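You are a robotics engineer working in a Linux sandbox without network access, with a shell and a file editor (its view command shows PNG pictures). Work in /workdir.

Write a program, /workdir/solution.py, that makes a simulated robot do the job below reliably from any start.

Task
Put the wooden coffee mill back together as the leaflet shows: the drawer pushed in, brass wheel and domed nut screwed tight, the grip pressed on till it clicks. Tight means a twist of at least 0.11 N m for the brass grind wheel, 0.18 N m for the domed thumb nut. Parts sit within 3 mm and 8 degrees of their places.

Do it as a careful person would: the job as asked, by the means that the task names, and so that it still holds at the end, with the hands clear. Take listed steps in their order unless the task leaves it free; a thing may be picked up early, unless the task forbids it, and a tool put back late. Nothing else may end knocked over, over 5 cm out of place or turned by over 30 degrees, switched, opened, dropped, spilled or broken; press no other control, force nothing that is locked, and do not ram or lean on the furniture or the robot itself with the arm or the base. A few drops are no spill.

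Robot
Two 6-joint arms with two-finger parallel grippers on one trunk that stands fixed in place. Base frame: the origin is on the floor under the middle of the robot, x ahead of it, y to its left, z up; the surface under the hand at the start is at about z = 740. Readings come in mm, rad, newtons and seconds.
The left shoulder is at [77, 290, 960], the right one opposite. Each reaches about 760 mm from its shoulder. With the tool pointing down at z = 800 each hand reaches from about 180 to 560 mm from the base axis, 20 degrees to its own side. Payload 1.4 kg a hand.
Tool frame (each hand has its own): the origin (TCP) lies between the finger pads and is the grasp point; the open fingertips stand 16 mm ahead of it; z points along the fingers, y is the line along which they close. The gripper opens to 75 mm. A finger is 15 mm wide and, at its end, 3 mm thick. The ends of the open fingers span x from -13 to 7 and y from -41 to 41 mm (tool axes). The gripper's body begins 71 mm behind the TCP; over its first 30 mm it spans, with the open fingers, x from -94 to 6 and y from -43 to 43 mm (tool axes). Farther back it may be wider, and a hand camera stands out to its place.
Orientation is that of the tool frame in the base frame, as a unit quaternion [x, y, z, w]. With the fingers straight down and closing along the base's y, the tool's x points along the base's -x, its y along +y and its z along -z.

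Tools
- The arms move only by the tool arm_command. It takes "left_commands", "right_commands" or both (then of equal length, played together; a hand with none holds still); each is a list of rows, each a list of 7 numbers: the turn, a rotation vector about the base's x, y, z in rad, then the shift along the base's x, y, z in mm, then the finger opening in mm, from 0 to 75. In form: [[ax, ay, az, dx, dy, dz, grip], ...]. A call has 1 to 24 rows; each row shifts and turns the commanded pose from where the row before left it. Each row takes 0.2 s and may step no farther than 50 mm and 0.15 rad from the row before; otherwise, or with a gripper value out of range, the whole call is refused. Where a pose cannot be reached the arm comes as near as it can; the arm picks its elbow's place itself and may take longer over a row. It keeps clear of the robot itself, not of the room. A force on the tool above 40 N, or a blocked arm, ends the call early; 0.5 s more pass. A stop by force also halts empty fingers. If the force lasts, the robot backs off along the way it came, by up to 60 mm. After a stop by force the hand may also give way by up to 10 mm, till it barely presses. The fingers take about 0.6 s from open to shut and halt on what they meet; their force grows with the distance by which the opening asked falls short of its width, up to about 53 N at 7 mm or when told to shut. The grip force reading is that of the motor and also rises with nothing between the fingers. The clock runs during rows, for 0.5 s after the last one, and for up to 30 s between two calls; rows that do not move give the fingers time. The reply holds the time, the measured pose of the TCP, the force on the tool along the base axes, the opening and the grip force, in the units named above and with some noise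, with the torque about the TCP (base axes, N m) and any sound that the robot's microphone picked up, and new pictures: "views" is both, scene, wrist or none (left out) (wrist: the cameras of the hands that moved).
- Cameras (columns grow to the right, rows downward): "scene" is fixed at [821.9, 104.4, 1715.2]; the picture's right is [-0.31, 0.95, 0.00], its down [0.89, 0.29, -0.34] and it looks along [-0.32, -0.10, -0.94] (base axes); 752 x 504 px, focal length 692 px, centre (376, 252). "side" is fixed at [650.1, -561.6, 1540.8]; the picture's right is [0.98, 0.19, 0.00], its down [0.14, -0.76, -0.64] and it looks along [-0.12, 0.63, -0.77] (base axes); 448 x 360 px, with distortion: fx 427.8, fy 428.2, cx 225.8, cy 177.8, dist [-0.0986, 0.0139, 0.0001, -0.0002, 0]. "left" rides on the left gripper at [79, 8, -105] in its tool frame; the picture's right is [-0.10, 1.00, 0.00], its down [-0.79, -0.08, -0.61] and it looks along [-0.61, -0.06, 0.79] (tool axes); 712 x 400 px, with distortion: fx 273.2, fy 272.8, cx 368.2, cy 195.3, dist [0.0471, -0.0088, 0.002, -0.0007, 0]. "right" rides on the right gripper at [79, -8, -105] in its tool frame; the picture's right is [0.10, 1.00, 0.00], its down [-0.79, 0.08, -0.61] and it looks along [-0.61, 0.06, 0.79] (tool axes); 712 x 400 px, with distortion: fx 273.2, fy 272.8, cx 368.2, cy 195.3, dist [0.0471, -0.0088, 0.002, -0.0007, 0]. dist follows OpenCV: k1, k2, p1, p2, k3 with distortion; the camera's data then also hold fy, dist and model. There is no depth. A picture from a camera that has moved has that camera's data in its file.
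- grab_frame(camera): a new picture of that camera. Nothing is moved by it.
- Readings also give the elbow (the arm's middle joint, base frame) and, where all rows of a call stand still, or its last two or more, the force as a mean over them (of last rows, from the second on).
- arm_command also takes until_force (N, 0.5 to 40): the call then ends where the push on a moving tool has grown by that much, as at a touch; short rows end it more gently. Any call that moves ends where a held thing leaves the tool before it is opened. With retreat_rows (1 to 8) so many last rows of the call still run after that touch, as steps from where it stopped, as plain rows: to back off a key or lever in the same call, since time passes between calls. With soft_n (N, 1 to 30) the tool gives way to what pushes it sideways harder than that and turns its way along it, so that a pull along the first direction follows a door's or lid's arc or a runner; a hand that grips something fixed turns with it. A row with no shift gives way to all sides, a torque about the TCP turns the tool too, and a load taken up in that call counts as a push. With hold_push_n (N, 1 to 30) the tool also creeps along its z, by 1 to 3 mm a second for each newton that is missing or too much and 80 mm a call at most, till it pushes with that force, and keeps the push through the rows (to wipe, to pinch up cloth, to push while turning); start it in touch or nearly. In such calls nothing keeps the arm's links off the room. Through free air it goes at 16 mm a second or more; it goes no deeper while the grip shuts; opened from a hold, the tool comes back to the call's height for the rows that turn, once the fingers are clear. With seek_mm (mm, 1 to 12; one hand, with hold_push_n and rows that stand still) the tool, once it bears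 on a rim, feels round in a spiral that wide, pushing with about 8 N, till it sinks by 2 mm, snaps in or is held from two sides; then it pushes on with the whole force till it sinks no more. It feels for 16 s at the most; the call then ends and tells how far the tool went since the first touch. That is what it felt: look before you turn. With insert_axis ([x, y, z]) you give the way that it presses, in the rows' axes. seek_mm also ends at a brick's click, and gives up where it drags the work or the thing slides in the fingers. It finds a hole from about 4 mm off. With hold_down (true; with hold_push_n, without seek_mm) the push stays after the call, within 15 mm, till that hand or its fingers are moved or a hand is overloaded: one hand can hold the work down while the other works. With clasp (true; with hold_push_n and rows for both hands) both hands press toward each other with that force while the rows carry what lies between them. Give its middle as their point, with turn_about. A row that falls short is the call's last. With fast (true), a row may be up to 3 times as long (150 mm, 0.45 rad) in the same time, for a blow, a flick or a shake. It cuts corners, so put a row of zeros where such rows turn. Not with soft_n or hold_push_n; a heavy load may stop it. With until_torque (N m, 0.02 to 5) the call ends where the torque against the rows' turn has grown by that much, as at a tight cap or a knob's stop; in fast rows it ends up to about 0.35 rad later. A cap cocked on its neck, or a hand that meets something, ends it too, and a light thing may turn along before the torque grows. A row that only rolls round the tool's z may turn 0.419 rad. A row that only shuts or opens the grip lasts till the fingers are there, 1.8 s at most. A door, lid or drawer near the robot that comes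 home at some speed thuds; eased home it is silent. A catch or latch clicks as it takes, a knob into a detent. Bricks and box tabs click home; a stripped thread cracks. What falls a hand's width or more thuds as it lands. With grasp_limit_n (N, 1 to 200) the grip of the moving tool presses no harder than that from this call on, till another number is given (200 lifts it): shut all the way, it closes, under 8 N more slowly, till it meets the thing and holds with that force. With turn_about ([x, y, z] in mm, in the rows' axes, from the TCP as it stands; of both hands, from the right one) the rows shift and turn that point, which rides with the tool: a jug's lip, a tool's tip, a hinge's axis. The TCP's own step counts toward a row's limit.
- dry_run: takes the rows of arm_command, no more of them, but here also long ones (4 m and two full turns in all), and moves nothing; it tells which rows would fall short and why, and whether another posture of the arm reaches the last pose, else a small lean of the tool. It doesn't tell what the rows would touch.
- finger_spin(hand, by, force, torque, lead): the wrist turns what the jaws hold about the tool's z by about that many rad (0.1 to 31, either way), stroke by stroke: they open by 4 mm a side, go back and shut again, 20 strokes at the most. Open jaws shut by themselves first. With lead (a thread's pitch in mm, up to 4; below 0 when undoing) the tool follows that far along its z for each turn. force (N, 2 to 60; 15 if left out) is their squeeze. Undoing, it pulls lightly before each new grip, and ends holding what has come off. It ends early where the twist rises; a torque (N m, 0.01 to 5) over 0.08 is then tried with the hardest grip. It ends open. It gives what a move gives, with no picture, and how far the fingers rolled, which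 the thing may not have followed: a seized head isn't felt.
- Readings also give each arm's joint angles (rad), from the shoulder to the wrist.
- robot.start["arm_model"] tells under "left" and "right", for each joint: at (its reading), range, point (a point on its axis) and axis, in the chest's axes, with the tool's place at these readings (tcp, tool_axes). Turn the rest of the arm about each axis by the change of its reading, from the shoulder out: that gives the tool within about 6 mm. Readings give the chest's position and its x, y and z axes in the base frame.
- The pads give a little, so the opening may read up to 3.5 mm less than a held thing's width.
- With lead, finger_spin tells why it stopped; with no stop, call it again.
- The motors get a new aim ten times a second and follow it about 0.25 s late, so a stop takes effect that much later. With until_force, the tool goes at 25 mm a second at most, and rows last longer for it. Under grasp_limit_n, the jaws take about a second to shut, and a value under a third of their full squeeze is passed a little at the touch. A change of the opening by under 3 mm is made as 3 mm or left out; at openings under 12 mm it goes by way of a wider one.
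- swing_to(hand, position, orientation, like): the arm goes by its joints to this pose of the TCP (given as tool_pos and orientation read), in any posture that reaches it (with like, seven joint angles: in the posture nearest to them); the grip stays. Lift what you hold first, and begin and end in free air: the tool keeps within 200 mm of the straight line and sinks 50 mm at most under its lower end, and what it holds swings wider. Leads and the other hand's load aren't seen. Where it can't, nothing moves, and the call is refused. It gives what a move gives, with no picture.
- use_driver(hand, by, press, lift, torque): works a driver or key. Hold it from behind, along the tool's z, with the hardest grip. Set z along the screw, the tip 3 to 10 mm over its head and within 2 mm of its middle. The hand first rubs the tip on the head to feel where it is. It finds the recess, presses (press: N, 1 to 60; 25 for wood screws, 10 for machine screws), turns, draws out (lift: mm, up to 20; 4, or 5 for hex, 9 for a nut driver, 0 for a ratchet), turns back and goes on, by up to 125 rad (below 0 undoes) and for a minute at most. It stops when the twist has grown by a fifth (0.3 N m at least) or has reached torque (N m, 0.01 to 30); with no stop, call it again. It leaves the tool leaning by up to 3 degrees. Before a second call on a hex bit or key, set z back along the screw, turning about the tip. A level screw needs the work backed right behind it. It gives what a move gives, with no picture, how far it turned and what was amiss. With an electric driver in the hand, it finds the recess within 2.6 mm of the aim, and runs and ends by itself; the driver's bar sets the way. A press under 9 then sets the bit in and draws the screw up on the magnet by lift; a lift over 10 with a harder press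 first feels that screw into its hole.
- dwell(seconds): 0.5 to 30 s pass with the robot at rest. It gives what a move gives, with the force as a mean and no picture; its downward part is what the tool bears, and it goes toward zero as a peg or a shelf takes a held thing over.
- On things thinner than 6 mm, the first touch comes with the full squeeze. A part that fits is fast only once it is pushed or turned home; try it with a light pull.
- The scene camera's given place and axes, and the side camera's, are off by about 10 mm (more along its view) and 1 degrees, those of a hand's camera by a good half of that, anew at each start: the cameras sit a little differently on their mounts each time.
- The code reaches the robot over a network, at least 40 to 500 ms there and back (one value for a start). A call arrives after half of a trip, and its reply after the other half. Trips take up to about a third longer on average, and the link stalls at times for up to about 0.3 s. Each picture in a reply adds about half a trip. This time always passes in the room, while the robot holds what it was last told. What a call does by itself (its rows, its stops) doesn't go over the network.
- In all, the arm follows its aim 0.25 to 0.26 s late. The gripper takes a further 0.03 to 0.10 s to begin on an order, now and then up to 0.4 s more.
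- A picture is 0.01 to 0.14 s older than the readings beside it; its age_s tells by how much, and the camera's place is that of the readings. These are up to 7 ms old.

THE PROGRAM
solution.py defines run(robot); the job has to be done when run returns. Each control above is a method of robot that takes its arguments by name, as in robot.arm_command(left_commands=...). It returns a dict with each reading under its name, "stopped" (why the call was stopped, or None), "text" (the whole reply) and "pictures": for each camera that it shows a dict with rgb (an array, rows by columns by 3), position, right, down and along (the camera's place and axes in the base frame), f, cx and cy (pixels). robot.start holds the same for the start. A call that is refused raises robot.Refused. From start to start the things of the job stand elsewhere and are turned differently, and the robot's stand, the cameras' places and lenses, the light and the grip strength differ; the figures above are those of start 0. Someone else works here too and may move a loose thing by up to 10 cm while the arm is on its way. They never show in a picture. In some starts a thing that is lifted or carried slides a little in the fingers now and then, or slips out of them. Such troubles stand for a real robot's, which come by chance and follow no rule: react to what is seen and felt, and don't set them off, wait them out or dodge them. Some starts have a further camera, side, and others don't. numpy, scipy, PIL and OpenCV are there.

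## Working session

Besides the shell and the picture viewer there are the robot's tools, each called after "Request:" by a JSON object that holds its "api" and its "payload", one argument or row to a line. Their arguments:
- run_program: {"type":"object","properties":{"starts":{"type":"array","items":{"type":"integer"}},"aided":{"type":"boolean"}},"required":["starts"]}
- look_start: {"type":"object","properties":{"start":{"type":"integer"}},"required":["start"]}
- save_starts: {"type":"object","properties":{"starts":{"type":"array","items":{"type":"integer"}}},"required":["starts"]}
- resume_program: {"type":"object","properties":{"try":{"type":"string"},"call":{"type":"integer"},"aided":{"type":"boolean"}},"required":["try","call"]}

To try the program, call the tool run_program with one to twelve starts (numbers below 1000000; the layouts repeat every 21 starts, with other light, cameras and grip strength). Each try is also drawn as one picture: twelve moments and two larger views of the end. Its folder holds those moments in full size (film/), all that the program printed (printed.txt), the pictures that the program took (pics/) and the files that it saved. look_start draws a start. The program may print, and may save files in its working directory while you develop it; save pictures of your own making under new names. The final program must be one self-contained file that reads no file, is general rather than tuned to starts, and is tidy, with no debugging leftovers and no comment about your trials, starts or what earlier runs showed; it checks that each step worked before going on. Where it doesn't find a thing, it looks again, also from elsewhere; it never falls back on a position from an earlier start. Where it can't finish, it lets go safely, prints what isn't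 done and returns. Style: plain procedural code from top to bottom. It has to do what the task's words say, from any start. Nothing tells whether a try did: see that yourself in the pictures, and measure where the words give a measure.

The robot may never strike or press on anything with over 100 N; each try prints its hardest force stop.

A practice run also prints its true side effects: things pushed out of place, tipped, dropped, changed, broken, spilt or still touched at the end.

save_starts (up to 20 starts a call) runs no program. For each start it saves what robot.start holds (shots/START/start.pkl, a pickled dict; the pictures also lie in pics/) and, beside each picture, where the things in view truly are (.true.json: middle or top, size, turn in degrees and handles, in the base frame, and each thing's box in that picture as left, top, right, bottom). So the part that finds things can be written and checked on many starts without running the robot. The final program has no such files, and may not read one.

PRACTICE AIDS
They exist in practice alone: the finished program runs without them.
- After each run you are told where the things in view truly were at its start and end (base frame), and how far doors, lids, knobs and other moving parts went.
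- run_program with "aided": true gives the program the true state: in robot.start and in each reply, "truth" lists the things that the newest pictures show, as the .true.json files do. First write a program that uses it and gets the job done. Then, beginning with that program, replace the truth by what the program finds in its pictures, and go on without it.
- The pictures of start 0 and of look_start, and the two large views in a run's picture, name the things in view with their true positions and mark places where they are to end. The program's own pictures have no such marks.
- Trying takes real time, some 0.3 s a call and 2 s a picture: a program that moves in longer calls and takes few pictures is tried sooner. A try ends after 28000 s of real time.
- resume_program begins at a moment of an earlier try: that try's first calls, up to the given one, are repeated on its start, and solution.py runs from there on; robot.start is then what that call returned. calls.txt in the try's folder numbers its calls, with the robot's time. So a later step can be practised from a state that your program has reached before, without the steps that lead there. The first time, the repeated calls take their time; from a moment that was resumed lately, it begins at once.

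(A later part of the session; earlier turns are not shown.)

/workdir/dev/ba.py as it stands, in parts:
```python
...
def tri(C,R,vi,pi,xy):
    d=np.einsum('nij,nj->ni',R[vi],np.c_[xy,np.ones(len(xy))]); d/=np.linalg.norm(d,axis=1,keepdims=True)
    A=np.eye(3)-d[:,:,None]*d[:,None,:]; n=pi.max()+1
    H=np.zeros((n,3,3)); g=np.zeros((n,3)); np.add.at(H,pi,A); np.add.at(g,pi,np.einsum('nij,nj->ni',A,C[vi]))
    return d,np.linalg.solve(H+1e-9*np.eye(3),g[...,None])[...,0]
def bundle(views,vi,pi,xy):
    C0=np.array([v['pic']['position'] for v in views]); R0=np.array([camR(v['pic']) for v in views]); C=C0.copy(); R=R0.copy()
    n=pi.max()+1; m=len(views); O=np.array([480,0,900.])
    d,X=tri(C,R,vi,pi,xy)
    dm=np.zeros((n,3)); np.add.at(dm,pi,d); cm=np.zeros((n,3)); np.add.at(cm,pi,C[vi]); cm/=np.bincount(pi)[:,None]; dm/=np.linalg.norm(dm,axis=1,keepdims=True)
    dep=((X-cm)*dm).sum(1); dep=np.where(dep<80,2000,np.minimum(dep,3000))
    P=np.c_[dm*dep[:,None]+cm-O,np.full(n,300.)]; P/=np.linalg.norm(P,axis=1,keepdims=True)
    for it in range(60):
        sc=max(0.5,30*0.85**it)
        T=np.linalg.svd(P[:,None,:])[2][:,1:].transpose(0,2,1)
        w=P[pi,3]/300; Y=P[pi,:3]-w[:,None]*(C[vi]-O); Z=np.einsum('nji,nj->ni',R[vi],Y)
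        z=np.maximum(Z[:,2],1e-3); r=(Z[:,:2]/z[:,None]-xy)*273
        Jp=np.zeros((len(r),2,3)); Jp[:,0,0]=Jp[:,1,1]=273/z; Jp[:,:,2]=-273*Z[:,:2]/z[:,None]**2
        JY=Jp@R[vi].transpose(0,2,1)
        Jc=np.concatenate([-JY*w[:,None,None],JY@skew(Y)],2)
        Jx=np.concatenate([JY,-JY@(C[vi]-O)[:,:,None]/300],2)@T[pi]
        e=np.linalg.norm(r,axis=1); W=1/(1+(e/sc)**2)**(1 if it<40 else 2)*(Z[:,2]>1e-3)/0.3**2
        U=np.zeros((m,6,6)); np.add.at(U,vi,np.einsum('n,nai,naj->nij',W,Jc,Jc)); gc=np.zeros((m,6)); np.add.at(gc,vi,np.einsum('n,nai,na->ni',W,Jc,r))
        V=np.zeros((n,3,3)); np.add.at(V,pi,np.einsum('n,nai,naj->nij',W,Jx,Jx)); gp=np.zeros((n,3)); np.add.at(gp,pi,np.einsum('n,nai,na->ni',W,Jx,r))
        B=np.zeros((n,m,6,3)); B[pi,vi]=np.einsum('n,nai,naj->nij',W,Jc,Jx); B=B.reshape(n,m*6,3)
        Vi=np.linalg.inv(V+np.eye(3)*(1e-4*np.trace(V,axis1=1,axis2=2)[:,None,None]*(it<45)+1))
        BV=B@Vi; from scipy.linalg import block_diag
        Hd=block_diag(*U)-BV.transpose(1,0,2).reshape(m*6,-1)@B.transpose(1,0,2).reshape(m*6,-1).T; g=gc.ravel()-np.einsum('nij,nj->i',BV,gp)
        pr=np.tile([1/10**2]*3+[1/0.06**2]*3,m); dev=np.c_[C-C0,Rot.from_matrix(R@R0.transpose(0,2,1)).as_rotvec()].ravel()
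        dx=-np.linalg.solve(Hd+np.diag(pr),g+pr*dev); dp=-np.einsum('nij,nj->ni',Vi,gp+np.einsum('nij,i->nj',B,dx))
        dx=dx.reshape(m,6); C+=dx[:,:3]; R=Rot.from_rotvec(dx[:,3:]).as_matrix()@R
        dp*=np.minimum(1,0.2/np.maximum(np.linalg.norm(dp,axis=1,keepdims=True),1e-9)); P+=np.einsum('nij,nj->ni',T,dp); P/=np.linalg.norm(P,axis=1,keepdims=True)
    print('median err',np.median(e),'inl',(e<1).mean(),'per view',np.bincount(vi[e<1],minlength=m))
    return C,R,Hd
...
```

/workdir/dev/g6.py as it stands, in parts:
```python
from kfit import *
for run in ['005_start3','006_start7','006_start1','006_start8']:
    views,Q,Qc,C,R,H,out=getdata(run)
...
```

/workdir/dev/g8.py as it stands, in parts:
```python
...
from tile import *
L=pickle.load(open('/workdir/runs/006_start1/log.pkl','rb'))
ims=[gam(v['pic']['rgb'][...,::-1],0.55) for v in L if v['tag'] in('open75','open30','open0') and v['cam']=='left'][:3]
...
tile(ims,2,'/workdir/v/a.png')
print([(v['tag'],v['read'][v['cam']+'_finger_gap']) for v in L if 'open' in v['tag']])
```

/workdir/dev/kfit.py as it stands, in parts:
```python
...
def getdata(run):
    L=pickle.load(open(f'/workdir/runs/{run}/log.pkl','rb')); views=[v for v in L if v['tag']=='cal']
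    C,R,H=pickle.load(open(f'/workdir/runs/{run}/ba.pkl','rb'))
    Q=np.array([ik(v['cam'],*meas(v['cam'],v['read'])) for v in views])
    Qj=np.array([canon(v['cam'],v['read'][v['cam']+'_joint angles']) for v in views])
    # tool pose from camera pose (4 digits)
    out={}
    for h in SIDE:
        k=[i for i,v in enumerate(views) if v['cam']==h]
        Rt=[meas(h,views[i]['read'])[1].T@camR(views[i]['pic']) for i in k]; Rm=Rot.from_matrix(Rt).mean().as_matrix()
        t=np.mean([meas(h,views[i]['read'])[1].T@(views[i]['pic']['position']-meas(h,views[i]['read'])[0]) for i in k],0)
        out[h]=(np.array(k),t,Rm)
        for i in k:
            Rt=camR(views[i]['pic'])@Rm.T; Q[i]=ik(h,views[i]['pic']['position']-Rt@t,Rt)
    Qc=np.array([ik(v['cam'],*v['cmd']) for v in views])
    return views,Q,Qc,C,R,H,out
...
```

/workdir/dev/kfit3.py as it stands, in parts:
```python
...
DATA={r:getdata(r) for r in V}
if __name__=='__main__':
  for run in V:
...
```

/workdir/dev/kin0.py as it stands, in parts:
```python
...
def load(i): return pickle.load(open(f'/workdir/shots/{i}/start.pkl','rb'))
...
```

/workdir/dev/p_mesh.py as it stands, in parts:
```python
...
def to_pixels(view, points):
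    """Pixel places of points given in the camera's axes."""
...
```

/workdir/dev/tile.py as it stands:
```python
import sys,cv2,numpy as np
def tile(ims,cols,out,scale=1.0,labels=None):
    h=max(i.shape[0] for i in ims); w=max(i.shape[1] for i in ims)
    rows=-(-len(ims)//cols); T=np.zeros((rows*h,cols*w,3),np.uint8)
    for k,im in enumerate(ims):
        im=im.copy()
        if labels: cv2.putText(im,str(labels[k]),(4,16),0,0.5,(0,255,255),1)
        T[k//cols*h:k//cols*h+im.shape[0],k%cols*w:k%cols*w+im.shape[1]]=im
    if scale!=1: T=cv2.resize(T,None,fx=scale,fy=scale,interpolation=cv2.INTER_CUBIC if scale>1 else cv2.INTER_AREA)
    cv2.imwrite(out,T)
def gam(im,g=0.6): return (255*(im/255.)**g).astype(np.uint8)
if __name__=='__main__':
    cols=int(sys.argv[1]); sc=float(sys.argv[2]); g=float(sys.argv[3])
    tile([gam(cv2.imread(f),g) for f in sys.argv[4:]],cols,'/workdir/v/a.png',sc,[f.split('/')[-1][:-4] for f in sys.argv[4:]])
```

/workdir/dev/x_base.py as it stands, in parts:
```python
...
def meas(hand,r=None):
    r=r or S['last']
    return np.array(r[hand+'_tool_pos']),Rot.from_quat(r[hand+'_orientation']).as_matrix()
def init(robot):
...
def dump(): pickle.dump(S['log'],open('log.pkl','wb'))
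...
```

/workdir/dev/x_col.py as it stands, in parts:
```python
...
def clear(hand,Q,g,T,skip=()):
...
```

View /workdir/v/a.png

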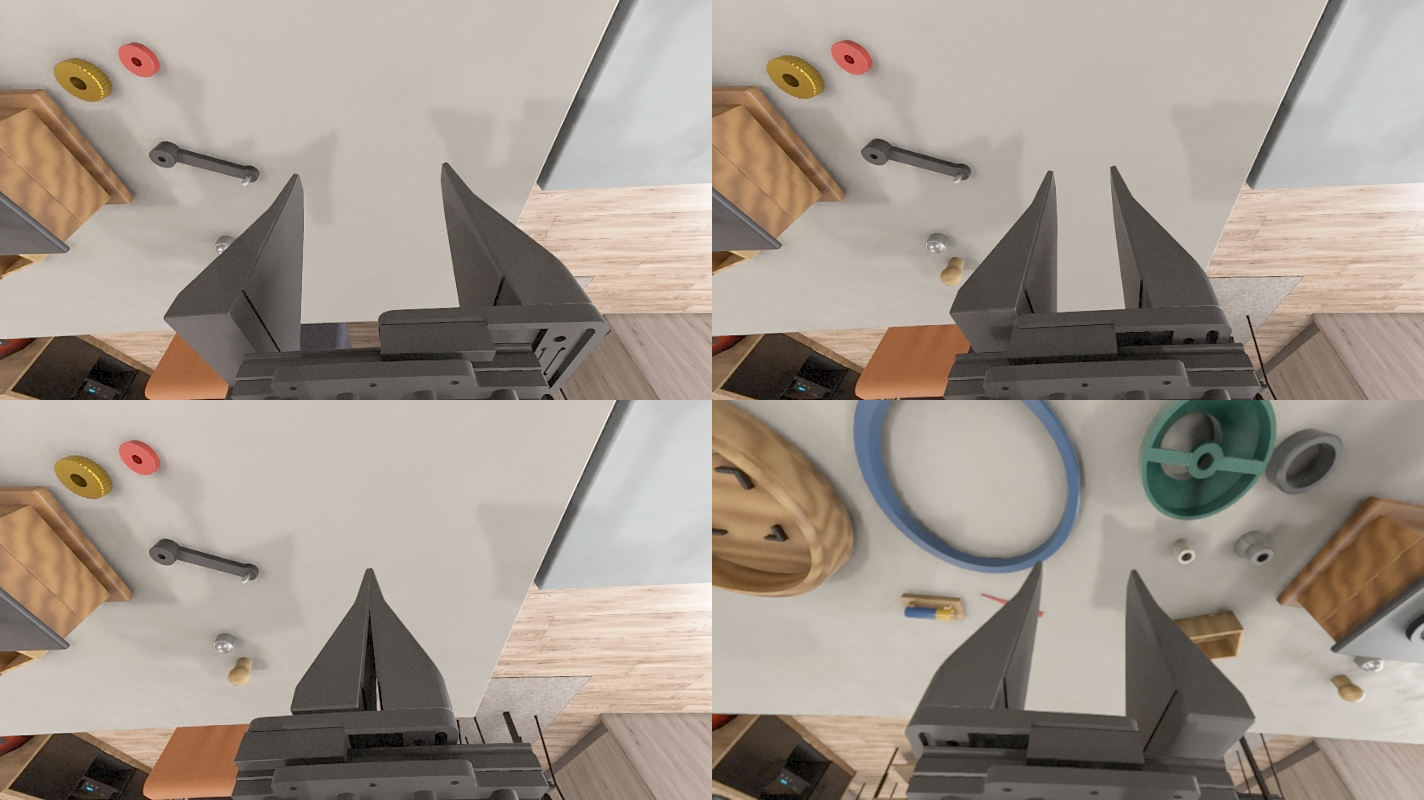

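```bash
mkdir -p /workdir/dev/p && cd /workdir/dev/p && cat > 1_kin.py <<'EOF'
# ---------------------------------------------------------------- poses

def pose_of(turn=np.eye(3), shift=(0, 0, 0)):
    """A 4 x 4 pose, or a stack of them."""
    turn, shift = np.asarray(turn, float), np.asarray(shift, float)
    pose = np.zeros(np.broadcast_shapes(turn.shape[:-2], shift.shape[:-1]) + (4, 4))
    pose[..., :3, :3], pose[..., :3, 3], pose[..., 3, 3] = turn, shift, 1
    return pose


def spin(vector):
    return Rotation.from_rotvec(vector).as_matrix()


def upright(point, yaw=0.0):
    return pose_of(spin(np.multiply.outer(yaw, UP)), point)


def apply(pose, points):
    return np.asarray(points, float) @ pose[:3, :3].T + pose[:3, 3]


def shifted(pose, shift):
    return pose_of(pose[..., :3, :3], pose[..., :3, 3] + shift)


def nudged(pose, step):
    """The pose shifted by step[:3] and turned about its own origin by step[3:], both in room axes."""
    return pose_of(spin(step[..., 3:]) @ pose[..., :3, :3], pose[..., :3, 3] + step[..., :3])


def step_between(start, end):
    turn = Rotation.from_matrix(end[..., :3, :3] @ np.swapaxes(start[..., :3, :3], -1, -2))
    return np.concatenate([end[..., :3, 3] - start[..., :3, 3], turn.as_rotvec()], -1)


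def swung(pose, point, angle):
    """The pose turned about the vertical through a point."""
    return upright(point, angle) @ shifted(pose, -np.asarray(point, float))


def yaw_of(pose):
    return np.arctan2(pose[..., 1, 0] - pose[..., 0, 1], pose[..., 0, 0] + pose[..., 1, 1])


def lean_of(pose):
    return np.arccos(np.clip(pose[..., 2, 2], -1, 1))


def wrapped(angle, period=2 * np.pi):
    return (angle + period / 2) % period - period / 2


def level(angle):
    """The horizontal unit vector of a heading."""
    return np.stack([np.cos(angle), np.sin(angle), np.zeros_like(angle)], -1)


def tool_pose(point, heading, pitch):
    """Jaws level, fingers leaning from straight down by the pitch toward the heading."""
    heading, pitch = np.broadcast_arrays(np.asarray(heading, float), np.asarray(pitch, float))
    sine, cosine = np.sin(pitch)[..., None], np.cos(pitch)[..., None]
    ahead = level(heading)
    return pose_of(np.stack([-cosine * ahead - sine * UP, level(heading + np.pi / 2), sine * ahead - cosine * UP], -1), point)


# ---------------------------------------------------------------- the arms

def chain(hand, joints):
    """Tool pose and link points for joints (azimuth, shoulder, elbow, wrist pitch, wrist swing, roll)."""
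    azimuth, shoulder, elbow, wrist, swing, roll = np.moveaxis(np.asarray(joints, float)[..., None], -2, 0)
    out, across = level(azimuth[..., 0]), level(azimuth[..., 0] + np.pi / 2)

    def way(angle):
        return np.sin(angle) * out + np.cos(angle) * UP

    root = ARM_ROOT * [1, SIDE[hand], 1] + 20 * out
    knee = root + UPPER_ARM * way(shoulder)
    bend = knee + 60 * way(shoulder + elbow - np.pi / 2)
    cuff = bend + 245 * way(shoulder + elbow)
    palm = cuff + 74 * way(shoulder + elbow + wrist)
    under = way(shoulder + elbow + wrist + np.pi / 2)
    z = np.cos(swing) * way(shoulder + elbow + wrist) + np.sin(swing) * across
    x = np.cos(roll) * under + np.sin(roll) * np.cross(z, under)
    tool = pose_of(np.stack([x, np.cross(z, x), z], -1), palm + TOOL_AHEAD * z + TOOL_ASIDE * x)
    return tool, (root, knee, bend, cuff, palm, under)


def unchain(hand, tool):
    """The joints that give a tool pose; NaN where it is out of reach."""
    x, z = tool[..., :3, 0], tool[..., :3, 2]
    palm = tool[..., :3, 3] - TOOL_AHEAD * z - TOOL_ASIDE * x - ARM_ROOT * [1, SIDE[hand], 1]
    azimuth = np.arctan2(palm[..., 1], palm[..., 0])
    out = level(azimuth)
    swing = np.arcsin(np.clip((z * level(azimuth + np.pi / 2)).sum(-1), -1, 1))
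    pitch = np.arctan2((z * out).sum(-1), -z[..., 2])
    reach, rise = (palm * out).sum(-1) - 20 - 74 * np.sin(pitch), palm[..., 2] + 74 * np.cos(pitch)
    cosine = (reach ** 2 + rise ** 2 - UPPER_ARM ** 2 - FOREARM ** 2) / (2 * UPPER_ARM * FOREARM)
    fold = np.where(abs(cosine) <= 1, np.arccos(np.clip(cosine, -1, 1)), np.nan)
    shoulder = np.arctan2(reach, rise) - np.arctan2(FOREARM * np.sin(fold), UPPER_ARM + FOREARM * np.cos(fold))
    elbow = fold + np.arctan2(60, 245)
    under = -np.cos(pitch)[..., None] * out - np.sin(pitch)[..., None] * UP
    roll = np.arctan2((x * np.cross(z, under)).sum(-1), (x * under).sum(-1))
    return np.stack([azimuth, shoulder, elbow, np.pi - pitch - shoulder - elbow, swing, roll], -1)


def gravity_load(hand, joints):
    """The torque of the arm's own weight on each joint, in N m."""
    tool, (root, knee, bend, cuff, palm, _) = chain(hand, joints[..., None, :] + 1e-4 * np.eye(7, 6))
    energy = 9.81e-3 * (0.735 * (root + knee) + 0.49 * (bend + cuff) + 0.235 * (cuff + palm)
                        + 1.1 * palm + 73.5 * tool[..., :3, 2])[..., 2]
    return (energy[..., 6:] - energy[..., :6]) / 1e-4


def joint_error(errors, load, lag):
    """How far the links stand from the motors' readings: offset, sag under their weight, and play."""
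    return errors[..., OFFSET] + errors[..., SAG] * load + errors[..., PLAY] * np.clip(lag, -0.008, 0.008)


def base_of(hand, errors):
    root = ARM_ROOT * [1, SIDE[hand], 1]
    return nudged(upright(root), errors[..., BASE]) @ upright(-root)


def mount_of(hand, errors):
    return nudged(ARM[hand]["mount"], errors[..., MOUNT])


def true_tool(hand, joints, aim=None):
    """Where the tool truly is when the motors read these joints and are sent to aim."""
    errors = ARM[hand]["errors"]
    error = joint_error(errors, gravity_load(hand, joints), 0.0 if aim is None else np.nan_to_num(aim - joints))
    return ARM[hand]["base"] @ chain(hand, joints + error)[0]


def link_joints(hand, tool):
    """The angles of the links that put the tool at a true pose."""
    return unchain(hand, np.linalg.inv(ARM[hand]["base"]) @ tool)


def motor_joints(hand, links):
    return links - joint_error(ARM[hand]["errors"], gravity_load(hand, links), 0.0)


def reachable(hand, links):
    motors = motor_joints(hand, links)
    return ((motors > JOINT_LOW) & (motors < JOINT_HIGH)).all(-1)


EOF
cat > 0_head.py <<'EOF'
"""Puts the wooden coffee mill together with two arms."""
import cv2
import numpy as np
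from scipy import linalg, ndimage, sparse
from scipy.sparse.csgraph import connected_components
from scipy.spatial.transform import Rotation

# Lengths are in mm, angles in rad, forces in N.
UP = np.array([0.0, 0.0, 1.0])
DEGREE = np.pi / 180
TABLE = 740.0
SIDE = {"left": 1.0, "right": -1.0}
OTHER = {"left": "right", "right": "left"}

ARM_ROOT = np.array([60.0, 300.0, 960.0])
UPPER_ARM, FOREARM, TOOL_AHEAD, TOOL_ASIDE = 264.0, np.hypot(245, 60), 166.3, 44.0
JOINT_LOW = np.array([-1.2, -1.5, 0.45, -1.48, -1.48, -2.0])
JOINT_HIGH = np.array([1.2, 2.0, 3.0, 1.48, 1.48, 2.0])

# What an arm's readings leave out: where each kind of error lies in the vector, its usual value and its spread.
OFFSET, SAG, PLAY, MOUNT, BASE = (slice(k, k + 6) for k in range(0, 30, 6))
USUAL_ERRORS = np.r_[np.zeros(6), np.array([0, 0.045, 0.035, 0.32, 0.37, 0]) * DEGREE,
                     -0.37, -0.04, -0.04, -0.03, -0.12, -0.14, np.zeros(6), 0, 0, 0, 0, -0.9 * DEGREE, 0]
ERROR_SPREAD = np.r_[np.array([1, 1, 1, 4, 2.5, 3]) * DEGREE, np.array([1e-3, 0.012, 0.02, 0.06, 0.1, 1e-3]) * DEGREE,
                     0.1, 0.03, 0.03, 0.03, 0.03, 0.05, 7, 4, 7, np.full(3, 0.4 * DEGREE),
                     12, 4, 6, np.array([0.2, 0.2, 0.01]) * DEGREE]
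POSE_SLACK = np.r_[0.35, 0.6, 0.35, np.full(3, 0.07 * DEGREE)]

ARM = {}       # per hand: calibration, last command and what it holds
WORLD = {}     # per thing: its pose in the room
LINK = {}      # the robot and its newest readings


EOF
cat > 4_calib.py <<'EOF'
# ---------------------------------------------------------------- calibration

def picture_features(view):
    """Distinct points of a picture, as directions from the camera, and their descriptors."""
    sift = cv2.SIFT_create(1500, 3, 0.02, 10, 1.6, enable_precise_upscale=True)
    keys, words = sift.detectAndCompute(cv2.cvtColor(view["rgb"], cv2.COLOR_RGB2GRAY), view["free"])
    if words is None:
        return np.zeros((0, 2)), np.zeros((0, 128), np.float32)
    return to_rays(view, np.array([key.pt for key in keys]))[:, :2], np.sqrt(words / words.sum(1, keepdims=True))


def point_tracks(views):
    """Points seen in three pictures or more: each sighting's picture, point and direction."""
    features = [picture_features(view) for view in views]
    first = np.r_[0, np.cumsum([len(rays) for rays, _ in features])]
    pairs = []
    for i, j in zip(*np.tril_indices(len(views), -1)):
        (rays_i, words_i), (rays_j, words_j) = features[i], features[j]
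        if min(len(rays_i), len(rays_j)) < 20:
            continue
        likeness = words_i @ words_j.T
        rows, best = np.arange(len(rays_i)), likeness.argmax(1)
        mutual, top = likeness.argmax(0)[best] == rows, likeness[rows, best]
        likeness[rows, best] = 0
        rows = rows[mutual & (1 - top < 0.56 * (1 - likeness.max(1)))]
        if len(rows) < 15:
            continue
        found, agrees = cv2.findEssentialMat(rays_i[rows], rays_j[best[rows]], np.eye(3), cv2.USAC_MAGSAC, 0.999, 0.003)
        if found is not None and (agrees > 0).sum() >= 14:
            rows = rows[agrees[:, 0] > 0]
            pairs.append([first[i] + rows, first[j] + best[rows]])
    if not pairs:
        raise Trouble("the hand cameras see too little to be calibrated")
    pairs = np.concatenate(pairs, axis=1)
    count, point = connected_components(sparse.coo_matrix((np.ones(pairs.shape[1]), pairs), (first[-1],) * 2), False)
    picture = np.repeat(np.arange(len(views)), np.diff(first))
    sightings = np.bincount(point)
    pictures = np.bincount(np.unique(np.c_[point, picture], axis=0)[:, 0], minlength=count)
    keep = ((sightings >= 3) & (sightings == pictures))[point]
    return picture[keep], np.unique(point[keep], return_inverse=True)[1], np.vstack([rays for rays, _ in features])[keep]


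def summed(index, values, count):
    total = np.zeros((count,) + values.shape[1:])
    np.add.at(total, index, values)
    return total


def modelled_cameras(views, errors):
    """The cameras' poses for the arms' errors, and how they change with these."""
    poses, slopes = [], np.zeros((len(views), 6, 2, errors.shape[1]))
    for k, view in enumerate(views):
        hand, which = view["camera"], list(SIDE).index(view["camera"])
        varied = errors[which] + 1e-5 * np.eye(errors.shape[1] + 1, errors.shape[1])
        links = view["joints"] + joint_error(varied, gravity_load(hand, view["joints"]), view["lag"])
        pose = base_of(hand, varied) @ chain(hand, links)[0] @ mount_of(hand, varied)
        poses.append(pose[-1])
        slopes[k, :, which] = step_between(pose[-1], pose[:-1]).T / 1e-5
    return np.array(poses), slopes.reshape(6 * len(views), -1)


def calibrate(views):
    """Finds both arms' errors by bundle adjustment; returns how many points of each picture agree with them."""
    picture, point, seen = point_tracks(views)
    count, size = point.max() + 1, len(views)
    usual, variance = np.tile(USUAL_ERRORS, 2), np.tile(ERROR_SPREAD, 2) ** 2
    errors = usual.copy()
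    poses = modelled_cameras(views, errors.reshape(2, -1))[0]
    middle = poses[:, :3, 3].mean(0)

    # Points are kept as unit 4-vectors, so that far ones do no harm.
    eyes = (poses[picture, :3, 3] - middle) / 300
    rays = np.einsum("nij,nj->ni", poses[picture, :3, :3], np.c_[seen, np.ones(len(seen))])
    rays /= np.linalg.norm(rays, axis=1, keepdims=True)
    across = np.eye(3) - rays[:, :, None] * rays[:, None]
    meeting = np.linalg.solve(summed(point, across, count) + 1e-9 * np.eye(3), summed(point, across @ eyes[..., None], count))[..., 0]
    eye, ray = (summed(point, v, count) / np.bincount(point)[:, None] for v in (eyes, rays))
    depth = ((meeting - eye) * ray).sum(1, keepdims=True)
    points = np.c_[eye + ray * np.where(depth < 0.3, 7, np.minimum(depth, 10)), np.ones(count)]

    for turn in range(36):
        points /= np.linalg.norm(points, axis=1, keepdims=True)
        tangent = np.swapaxes(np.linalg.svd(points[:, None])[2][:, 1:], 1, 2)
        eyes, axes, nearness = (poses[picture, :3, 3] - middle) / 300, poses[picture, :3, :3], points[point, 3:]
        sight = points[point, :3] - nearness * eyes
        local = np.einsum("nji,nj->ni", axes, sight)
        depth = np.maximum(local[:, 2:], 1e-3)
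        miss = 273 * (local[:, :2] / depth - seen)
        slope = np.concatenate([np.broadcast_to(np.eye(2), (len(seen), 2, 2)), -(local[:, :2] / depth)[..., None]], 2)
        slope = 273 / depth[..., None] * slope @ np.swapaxes(axes, 1, 2)
        by_pose = np.concatenate([-slope * nearness[..., None] / 300, np.cross(slope, sight[:, None])], 2)
        by_point = np.concatenate([slope, -slope @ eyes[..., None]], 2) @ tangent[point]
        distance = np.linalg.norm(miss, axis=1)
        weight = (local[:, 2] > 1e-3) / (1 + (distance / max(0.5, 30 * 0.8 ** turn)) ** 2) ** (1 if turn < 26 else 2) / 0.4 ** 2
        pose_rows, point_rows = (np.swapaxes(v, 1, 2) * weight[:, None, None] for v in (by_pose, by_point))
        point_system = summed(point, point_rows @ by_point, count)
        damping = 1 + 1e-4 * (turn < 28) * np.trace(point_system, axis1=1, axis2=2)
        point_inverse = np.linalg.inv(point_system + np.eye(3) * damping[:, None, None])
        point_pull = summed(point, point_rows @ miss[..., None], count)
        coupling = np.zeros((size, 6, count, 3))
        coupling[picture, :, point] = pose_rows @ by_point
        coupling = coupling.reshape(6 * size, count, 3)
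        reduced = np.einsum("anj,njk->ank", coupling, point_inverse, optimize=True).reshape(6 * size, -1)
        system = linalg.block_diag(*summed(picture, pose_rows @ by_pose, size)) - reduced @ coupling.reshape(6 * size, -1).T
        pull = summed(picture, pose_rows @ miss[..., None], size).ravel() - reduced @ point_pull.ravel()

        # The arm model ties the cameras together; its errors follow from where the cameras come to lie.
        modelled, slopes = modelled_cameras(views, errors.reshape(2, -1))
        tie = np.linalg.inv(slopes * variance @ slopes.T + np.diag(np.tile(POSE_SLACK, size) ** 2))
        stray = step_between(modelled, poses).ravel() + slopes @ (errors - usual)
        step = -np.linalg.solve(system + tie, pull + tie @ stray)
        errors = usual + variance * (slopes.T @ tie @ (stray + step))
        poses = nudged(poses, step.reshape(size, 6))
        move = -point_inverse @ (point_pull + np.tensordot(step, coupling, 1)[..., None])
        points += (tangent @ move)[..., 0] * np.minimum(1, 0.2 / (np.linalg.norm(move, axis=1) + 1e-9))

    for hand, found in zip(SIDE, errors.reshape(2, -1)):
        ARM[hand].update(errors=found, base=base_of(hand, found))
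    for view, pose in zip(views, poses):
        view["pose"] = pose
    return np.bincount(picture[distance < 1], minlength=size)


EOF
cd .. && cat > core.py <<'EOF'
import glob,os,pickle,sys,time,json
def load_core(G,names=None):
    for f in sorted(glob.glob('/workdir/dev/p/*.py')):
        if names is None or os.path.basename(f)[0] in names: exec(compile(open(f).read(),f,'exec'),G)
EOF
cat > t2.py <<'EOF'
from core import *; load_core(globals())
np.set_printoptions(precision=2,suppress=True,linewidth=170)
def to_rays(view,px):
    n=cv2.undistortPointsIter(np.asarray(px,float)[:,None],view['lens'],view['dist'],None,None,(3,20,1e-9))[:,0]; return np.c_[n,np.ones(len(n))]
def campose(p):
    U,_,V=np.linalg.svd(np.column_stack([p['right'],p['down'],p['along']])); return pose_of(U@V,p['position'])
def loadviews(run):
    L=pickle.load(open(f'/workdir/runs/{run}/log.pkl','rb')); out=[]
    for v in L:
        h=v['cam']; p=v['pic']
        if h not in SIDE: continue
        tool=pose_of(Rotation.from_quat(v['read'][h+'_orientation']).as_matrix(),v['read'][h+'_tool_pos'])
        if h not in ARM: ARM[h]=dict(mount=np.linalg.inv(tool)@campose(p))
        q=unchain(h,campose(p)@np.linalg.inv(ARM[h]['mount'])); lag=unchain(h,pose_of(v['cmd'][1],v['cmd'][0]))-q if 'cmd' in v else np.zeros(6)
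        out.append(dict(tag=v['tag'],camera=h,rgb=p['rgb'],lens=np.array([[p['f'],0,p['cx']-.5],[0,p['fy'],p['cy']-.5],[0,0,1]]),dist=np.array(p['dist'],float),joints=q,lag=lag,gap=v['read'][h+'_finger_gap']))
    for h in SIDE:
        G=np.array([v['rgb'].mean(2) for v in out if v['camera']==h and v['tag']=='cal']); m=(np.percentile(G,80,axis=0)<np.percentile(G,80)*.7).astype(np.uint8); m[:140]=0; m[330:,100:640]=1
        for v in out:
            if v['camera']==h: v['free']=1-cv2.dilate(m,np.ones((9,9),np.uint8))
    return out
if __name__=='__main__':
  RES={}
  for run in ['005_start3','006_start7','006_start1','006_start8']:
    ARM.clear(); allv=loadviews(run); vs=[v for v in allv if v['tag']=='cal']; t=time.time(); n=calibrate(vs); print(run,'t',time.time()-t,n.min(),np.median(n))
    full=np.array([v['pose'] for v in vs]); E=np.array([ARM[h]['errors'] for h in SIDE]); RES[run]=(allv,{h:dict(ARM[h]) for h in SIDE})
    d=step_between(modelled_cameras(vs,E)[0],full); print(' res',d[:,:3].std(0),np.degrees(d[:,3:].std(0)))
    for e in E: print('  ',np.degrees(e[OFFSET]),np.degrees(e[SAG]),e[PLAY],e[MOUNT][:3],np.degrees(e[MOUNT][3:]),e[BASE][:3],np.degrees(e[BASE][3:]))
    for k in (10,14):
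        rng=np.random.default_rng(k); idx=np.r_[rng.permutation(26)[:k],26+rng.permutation(26)[:k]]; sub=[dict(vs[i]) for i in idx]; t=time.time(); n=calibrate(sub)
        E2=np.array([ARM[h]['errors'] for h in SIDE]); P=modelled_cameras(vs,E2)[0]
        Rr=Rotation.from_matrix(full[:,:3,:3]@np.swapaxes(P[:,:3,:3],1,2)).mean().as_matrix(); G=pose_of(Rr,(full[:,:3,3]-P[:,:3,3]@Rr.T).mean(0)); d=step_between(G@P,full)
        print(' k',k,'t %.1f'%(time.time()-t),n.min(),'err',d[:,:3].std(0),np.degrees(d[:,3:].std(0)),'mount diff',(E2-E)[:,MOUNT][:,:3].ravel())
  pickle.dump(RES,open('cal4.pkl','wb'))
EOF
python3 t2.py
```

```text
005_start3 t 26.029383182525635 117 268.5
 res [0.25 0.45 0.18] [0.03 0.04 0.05]
   [ 0.63  0.18 -0.68  5.03 -0.83  1.79] [0.   0.04 0.04 0.37 0.38 0.  ] [-0.33 -0.04 -0.04 -0.03 -0.12 -0.14] [-2.07  0.73  9.29] [ 0.43 -0.44  0.02] [10.51  1.23 -3.3 ] [-0.   -0.68  0.  ]
   [ 0.1   0.35 -0.03 -1.45 -0.13  0.14] [0.   0.05 0.04 0.34 0.36 0.  ] [-0.46 -0.04 -0.04 -0.03 -0.12 -0.13] [-5.47 -0.99  5.13] [-0.3  -0.33  0.03] [-10.45  -1.23   3.3 ] [ 0.05 -1.12  0.  ]
 k 10 t 4.5 50 err [0.3  0.49 0.42] [0.05 0.09 0.1 ] mount diff [-0.22 -0.34 -1.11 -0.12 -0.16 -0.27]
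 k 14 t 7.2 71 err [0.47 0.45 0.38] [0.08 0.11 0.09] mount diff [-0.29  0.3  -0.25  0.44 -0.39 -0.36]
006_start7 t 26.57306694984436 114 303.0
 res [0.2  0.56 0.16] [0.03 0.05 0.07]
   [ 0.84  0.15 -0.78  4.33 -1.13 -2.17] [0.   0.04 0.04 0.35 0.4  0.  ] [-0.38 -0.02 -0.04 -0.03 -0.11 -0.16] [-0.38  5.74 -0.5 ] [-0.41  0.19 -0.16] [11.16  1.94 -4.78] [ 0.23 -0.8   0.  ]
   [-0.03  0.07 -0.   -2.8   1.63 -3.19] [0.   0.05 0.04 0.32 0.3  0.  ] [-0.42 -0.04 -0.04 -0.03 -0.11 -0.16] [0.22 0.89 7.17] [ 0.14 -0.26 -0.08] [-11.13  -1.94   4.78] [-0.18 -1.   -0.  ]
 k 10 t 3.9 52 err [0.29 1.62 0.26] [0.13 0.06 0.17] mount diff [ 0.09  0.78  0.01  0.3   0.88 -0.6 ]
 k 14 t 7.7 76 err [0.32 0.63 0.22] [0.04 0.08 0.08] mount diff [-0.11  1.26  1.19 -0.14 -0.35  0.19]
006_start1 t 24.44946837425232 57 260.5
 res [0.16 0.55 0.14] [0.03 0.03 0.07]
   [ 0.03  0.16 -0.08  0.43 -0.07 -2.2 ] [0.   0.05 0.04 0.3  0.39 0.  ] [-0.34 -0.03 -0.04 -0.03 -0.12 -0.13] [ 1.18 -0.39 -2.06] [ 0.04  0.38 -0.03] [-2.91  1.21 -0.04] [-0.   -0.71  0.  ]
   [-0.44  0.32  0.25  1.38  1.18 -1.97] [0.   0.04 0.03 0.28 0.37 0.  ] [-0.43 -0.02 -0.04 -0.03 -0.12 -0.18] [-1.67 -2.64  0.88] [0.07 0.13 0.02] [ 2.9  -1.21  0.03] [ 0.   -1.09 -0.  ]
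 k 10 t 4.4 8 err [0.29 0.78 0.4 ] [0.17 0.11 0.11] mount diff [ 0.01 -0.12  0.21 -1.04 -0.2  -0.45]
 k 14 t 7.0 55 err [0.29 0.7  0.19] [0.04 0.06 0.19] mount diff [-0.43  0.13 -0.49  0.03  0.89 -1.16]
006_start8 t 31.970553874969482 129 279.0
 res [0.29 0.5  0.2 ] [0.02 0.03 0.06]
   [ 0.93  0.37 -0.29  0.98 -0.72 -0.31] [0.   0.04 0.03 0.28 0.38 0.  ] [-0.3  -0.04 -0.04 -0.03 -0.11 -0.14] [-15.81   3.42   8.63] [-0.03 -0.54 -0.08] [11.15  2.47 -5.19] [ 0.03 -0.93  0.  ]
   [-0.04  1.24 -0.77 -6.12  1.8  -3.25] [0.   0.03 0.03 0.29 0.35 0.  ] [-0.37 -0.05 -0.04 -0.03 -0.12 -0.13] [1.29 1.33 4.23] [ 0.06  0.39 -0.09] [-11.18  -2.47   5.19] [ 0.03 -0.87 -0.  ]
 k 10 t 4.7 41 err [0.45 0.86 0.41] [0.04 0.11 0.07] mount diff [ 0.88 -0.49 -0.23  0.8   0.06  1.23]
 k 14 t 9.0 65 err [0.33 0.66 0.27] [0.04 0.06 0.06] mount diff [-0.48 -0.28 -0.31 -0.05  0.11  0.65]
```

```bash
cd /workdir/dev; cat > t3.py <<'EOF'
from t2 import *
from tile import *
exec(open('p_mesh.py').read())
RES=pickle.load(open('cal4.pkl','rb')); ims=[]
for run,(allv,A) in RES.items():
    ARM.update(A)
    for h in SIDE:
        M=mount_of(h,ARM[h]['errors']); Mi=np.linalg.inv(M); tips={1:[],-1:[]}
        for v in allv:
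            if v['camera']!=h or 'open' not in v['tag'] or v['gap']<10: continue
            g=cv2.GaussianBlur(v['rgb'].astype('f4').mean(2),(0,0),.5)
            for s in (1,-1):
                u=to_pixels(v,apply(Mi,[[0,s*(v['gap']/2+1.5),16]]))[0]; x0,y0=np.round(u).astype(int)-12
                P=cv2.resize(g[y0:y0+25,x0:x0+25],None,fx=8,fy=8,interpolation=cv2.INTER_CUBIC); lo,hi=np.percentile(P,[5,70]); m=P<(lo+hi)/2
                if m[:8].any() or np.percentile(P[:60],5)<hi*.8: continue
                r=np.where(m.any(1))[0][0]; c=np.where(m[r+8])[0].mean(); tips[s].append((v['gap'],to_rays(v,[[x0+(c+.5)/8-.5,y0+(r+.5)/8-.5]])[0]@M[:3,:3].T))
        H=np.zeros((4,4)); b=np.zeros(4)
        for s in tips:
            for gap,d in tips[s]:
                d=d/np.linalg.norm(d); Pj=np.eye(3)-np.outer(d,d); J=np.c_[np.eye(3),[0,s,0]]; H+=J.T@Pj@J; b+=J.T@Pj@(M[:3,3]-[0,s*gap/2,0])
        print(run,h,len(tips[1]),len(tips[-1]),'tip xyz,halfoff',np.linalg.solve(H+1e-9*np.eye(4),b))
        v=[v for v in allv if v['camera']==h and v['tag']=='open75'][0]
        s=-SIDE[h]; xs=np.arange(-60,20,.25); zs=np.arange(-75,25,.25); G=np.stack(np.broadcast_arrays(xs[None,:],s*37.5,zs[:,None]),-1)
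        uv=to_pixels(v,G@Mi[:3,:3].T+Mi[:3,3]).astype('f4'); im=gam(cv2.remap(v['rgb'][...,::-1],uv,None,cv2.INTER_CUBIC),.5)
        for x in range(-60,20,10): im[::3,int((x+60)*4)]=(0,255,255) if x==0 else (255,0,0)
        for z in range(-70,25,10): im[int((z+75)*4),::3]=(0,255,255) if z==0 else (255,0,0)
        ims.append(im)
tile(ims,4,'/workdir/v/a.png')
EOF
python3 t3.py
```

```text
005_start3 left 0 0 tip xyz,halfoff [0. 0. 0. 0.]
005_start3 right 0 0 tip xyz,halfoff [0. 0. 0. 0.]
006_start7 left 4 6 tip xyz,halfoff [ 6.19 -1.51 12.54  1.53]
006_start7 right 0 0 tip xyz,halfoff [0. 0. 0. 0.]
006_start1 left 6 6 tip xyz,halfoff [ 4.01  0.95 14.17  1.6 ]
006_start1 right 0 0 tip xyz,halfoff [0. 0. 0. 0.]
006_start8 left 0 0 tip xyz,halfoff [0. 0. 0. 0.]
006_start8 right 0 0 tip xyz,halfoff [0. 0. 0. 0.]
```

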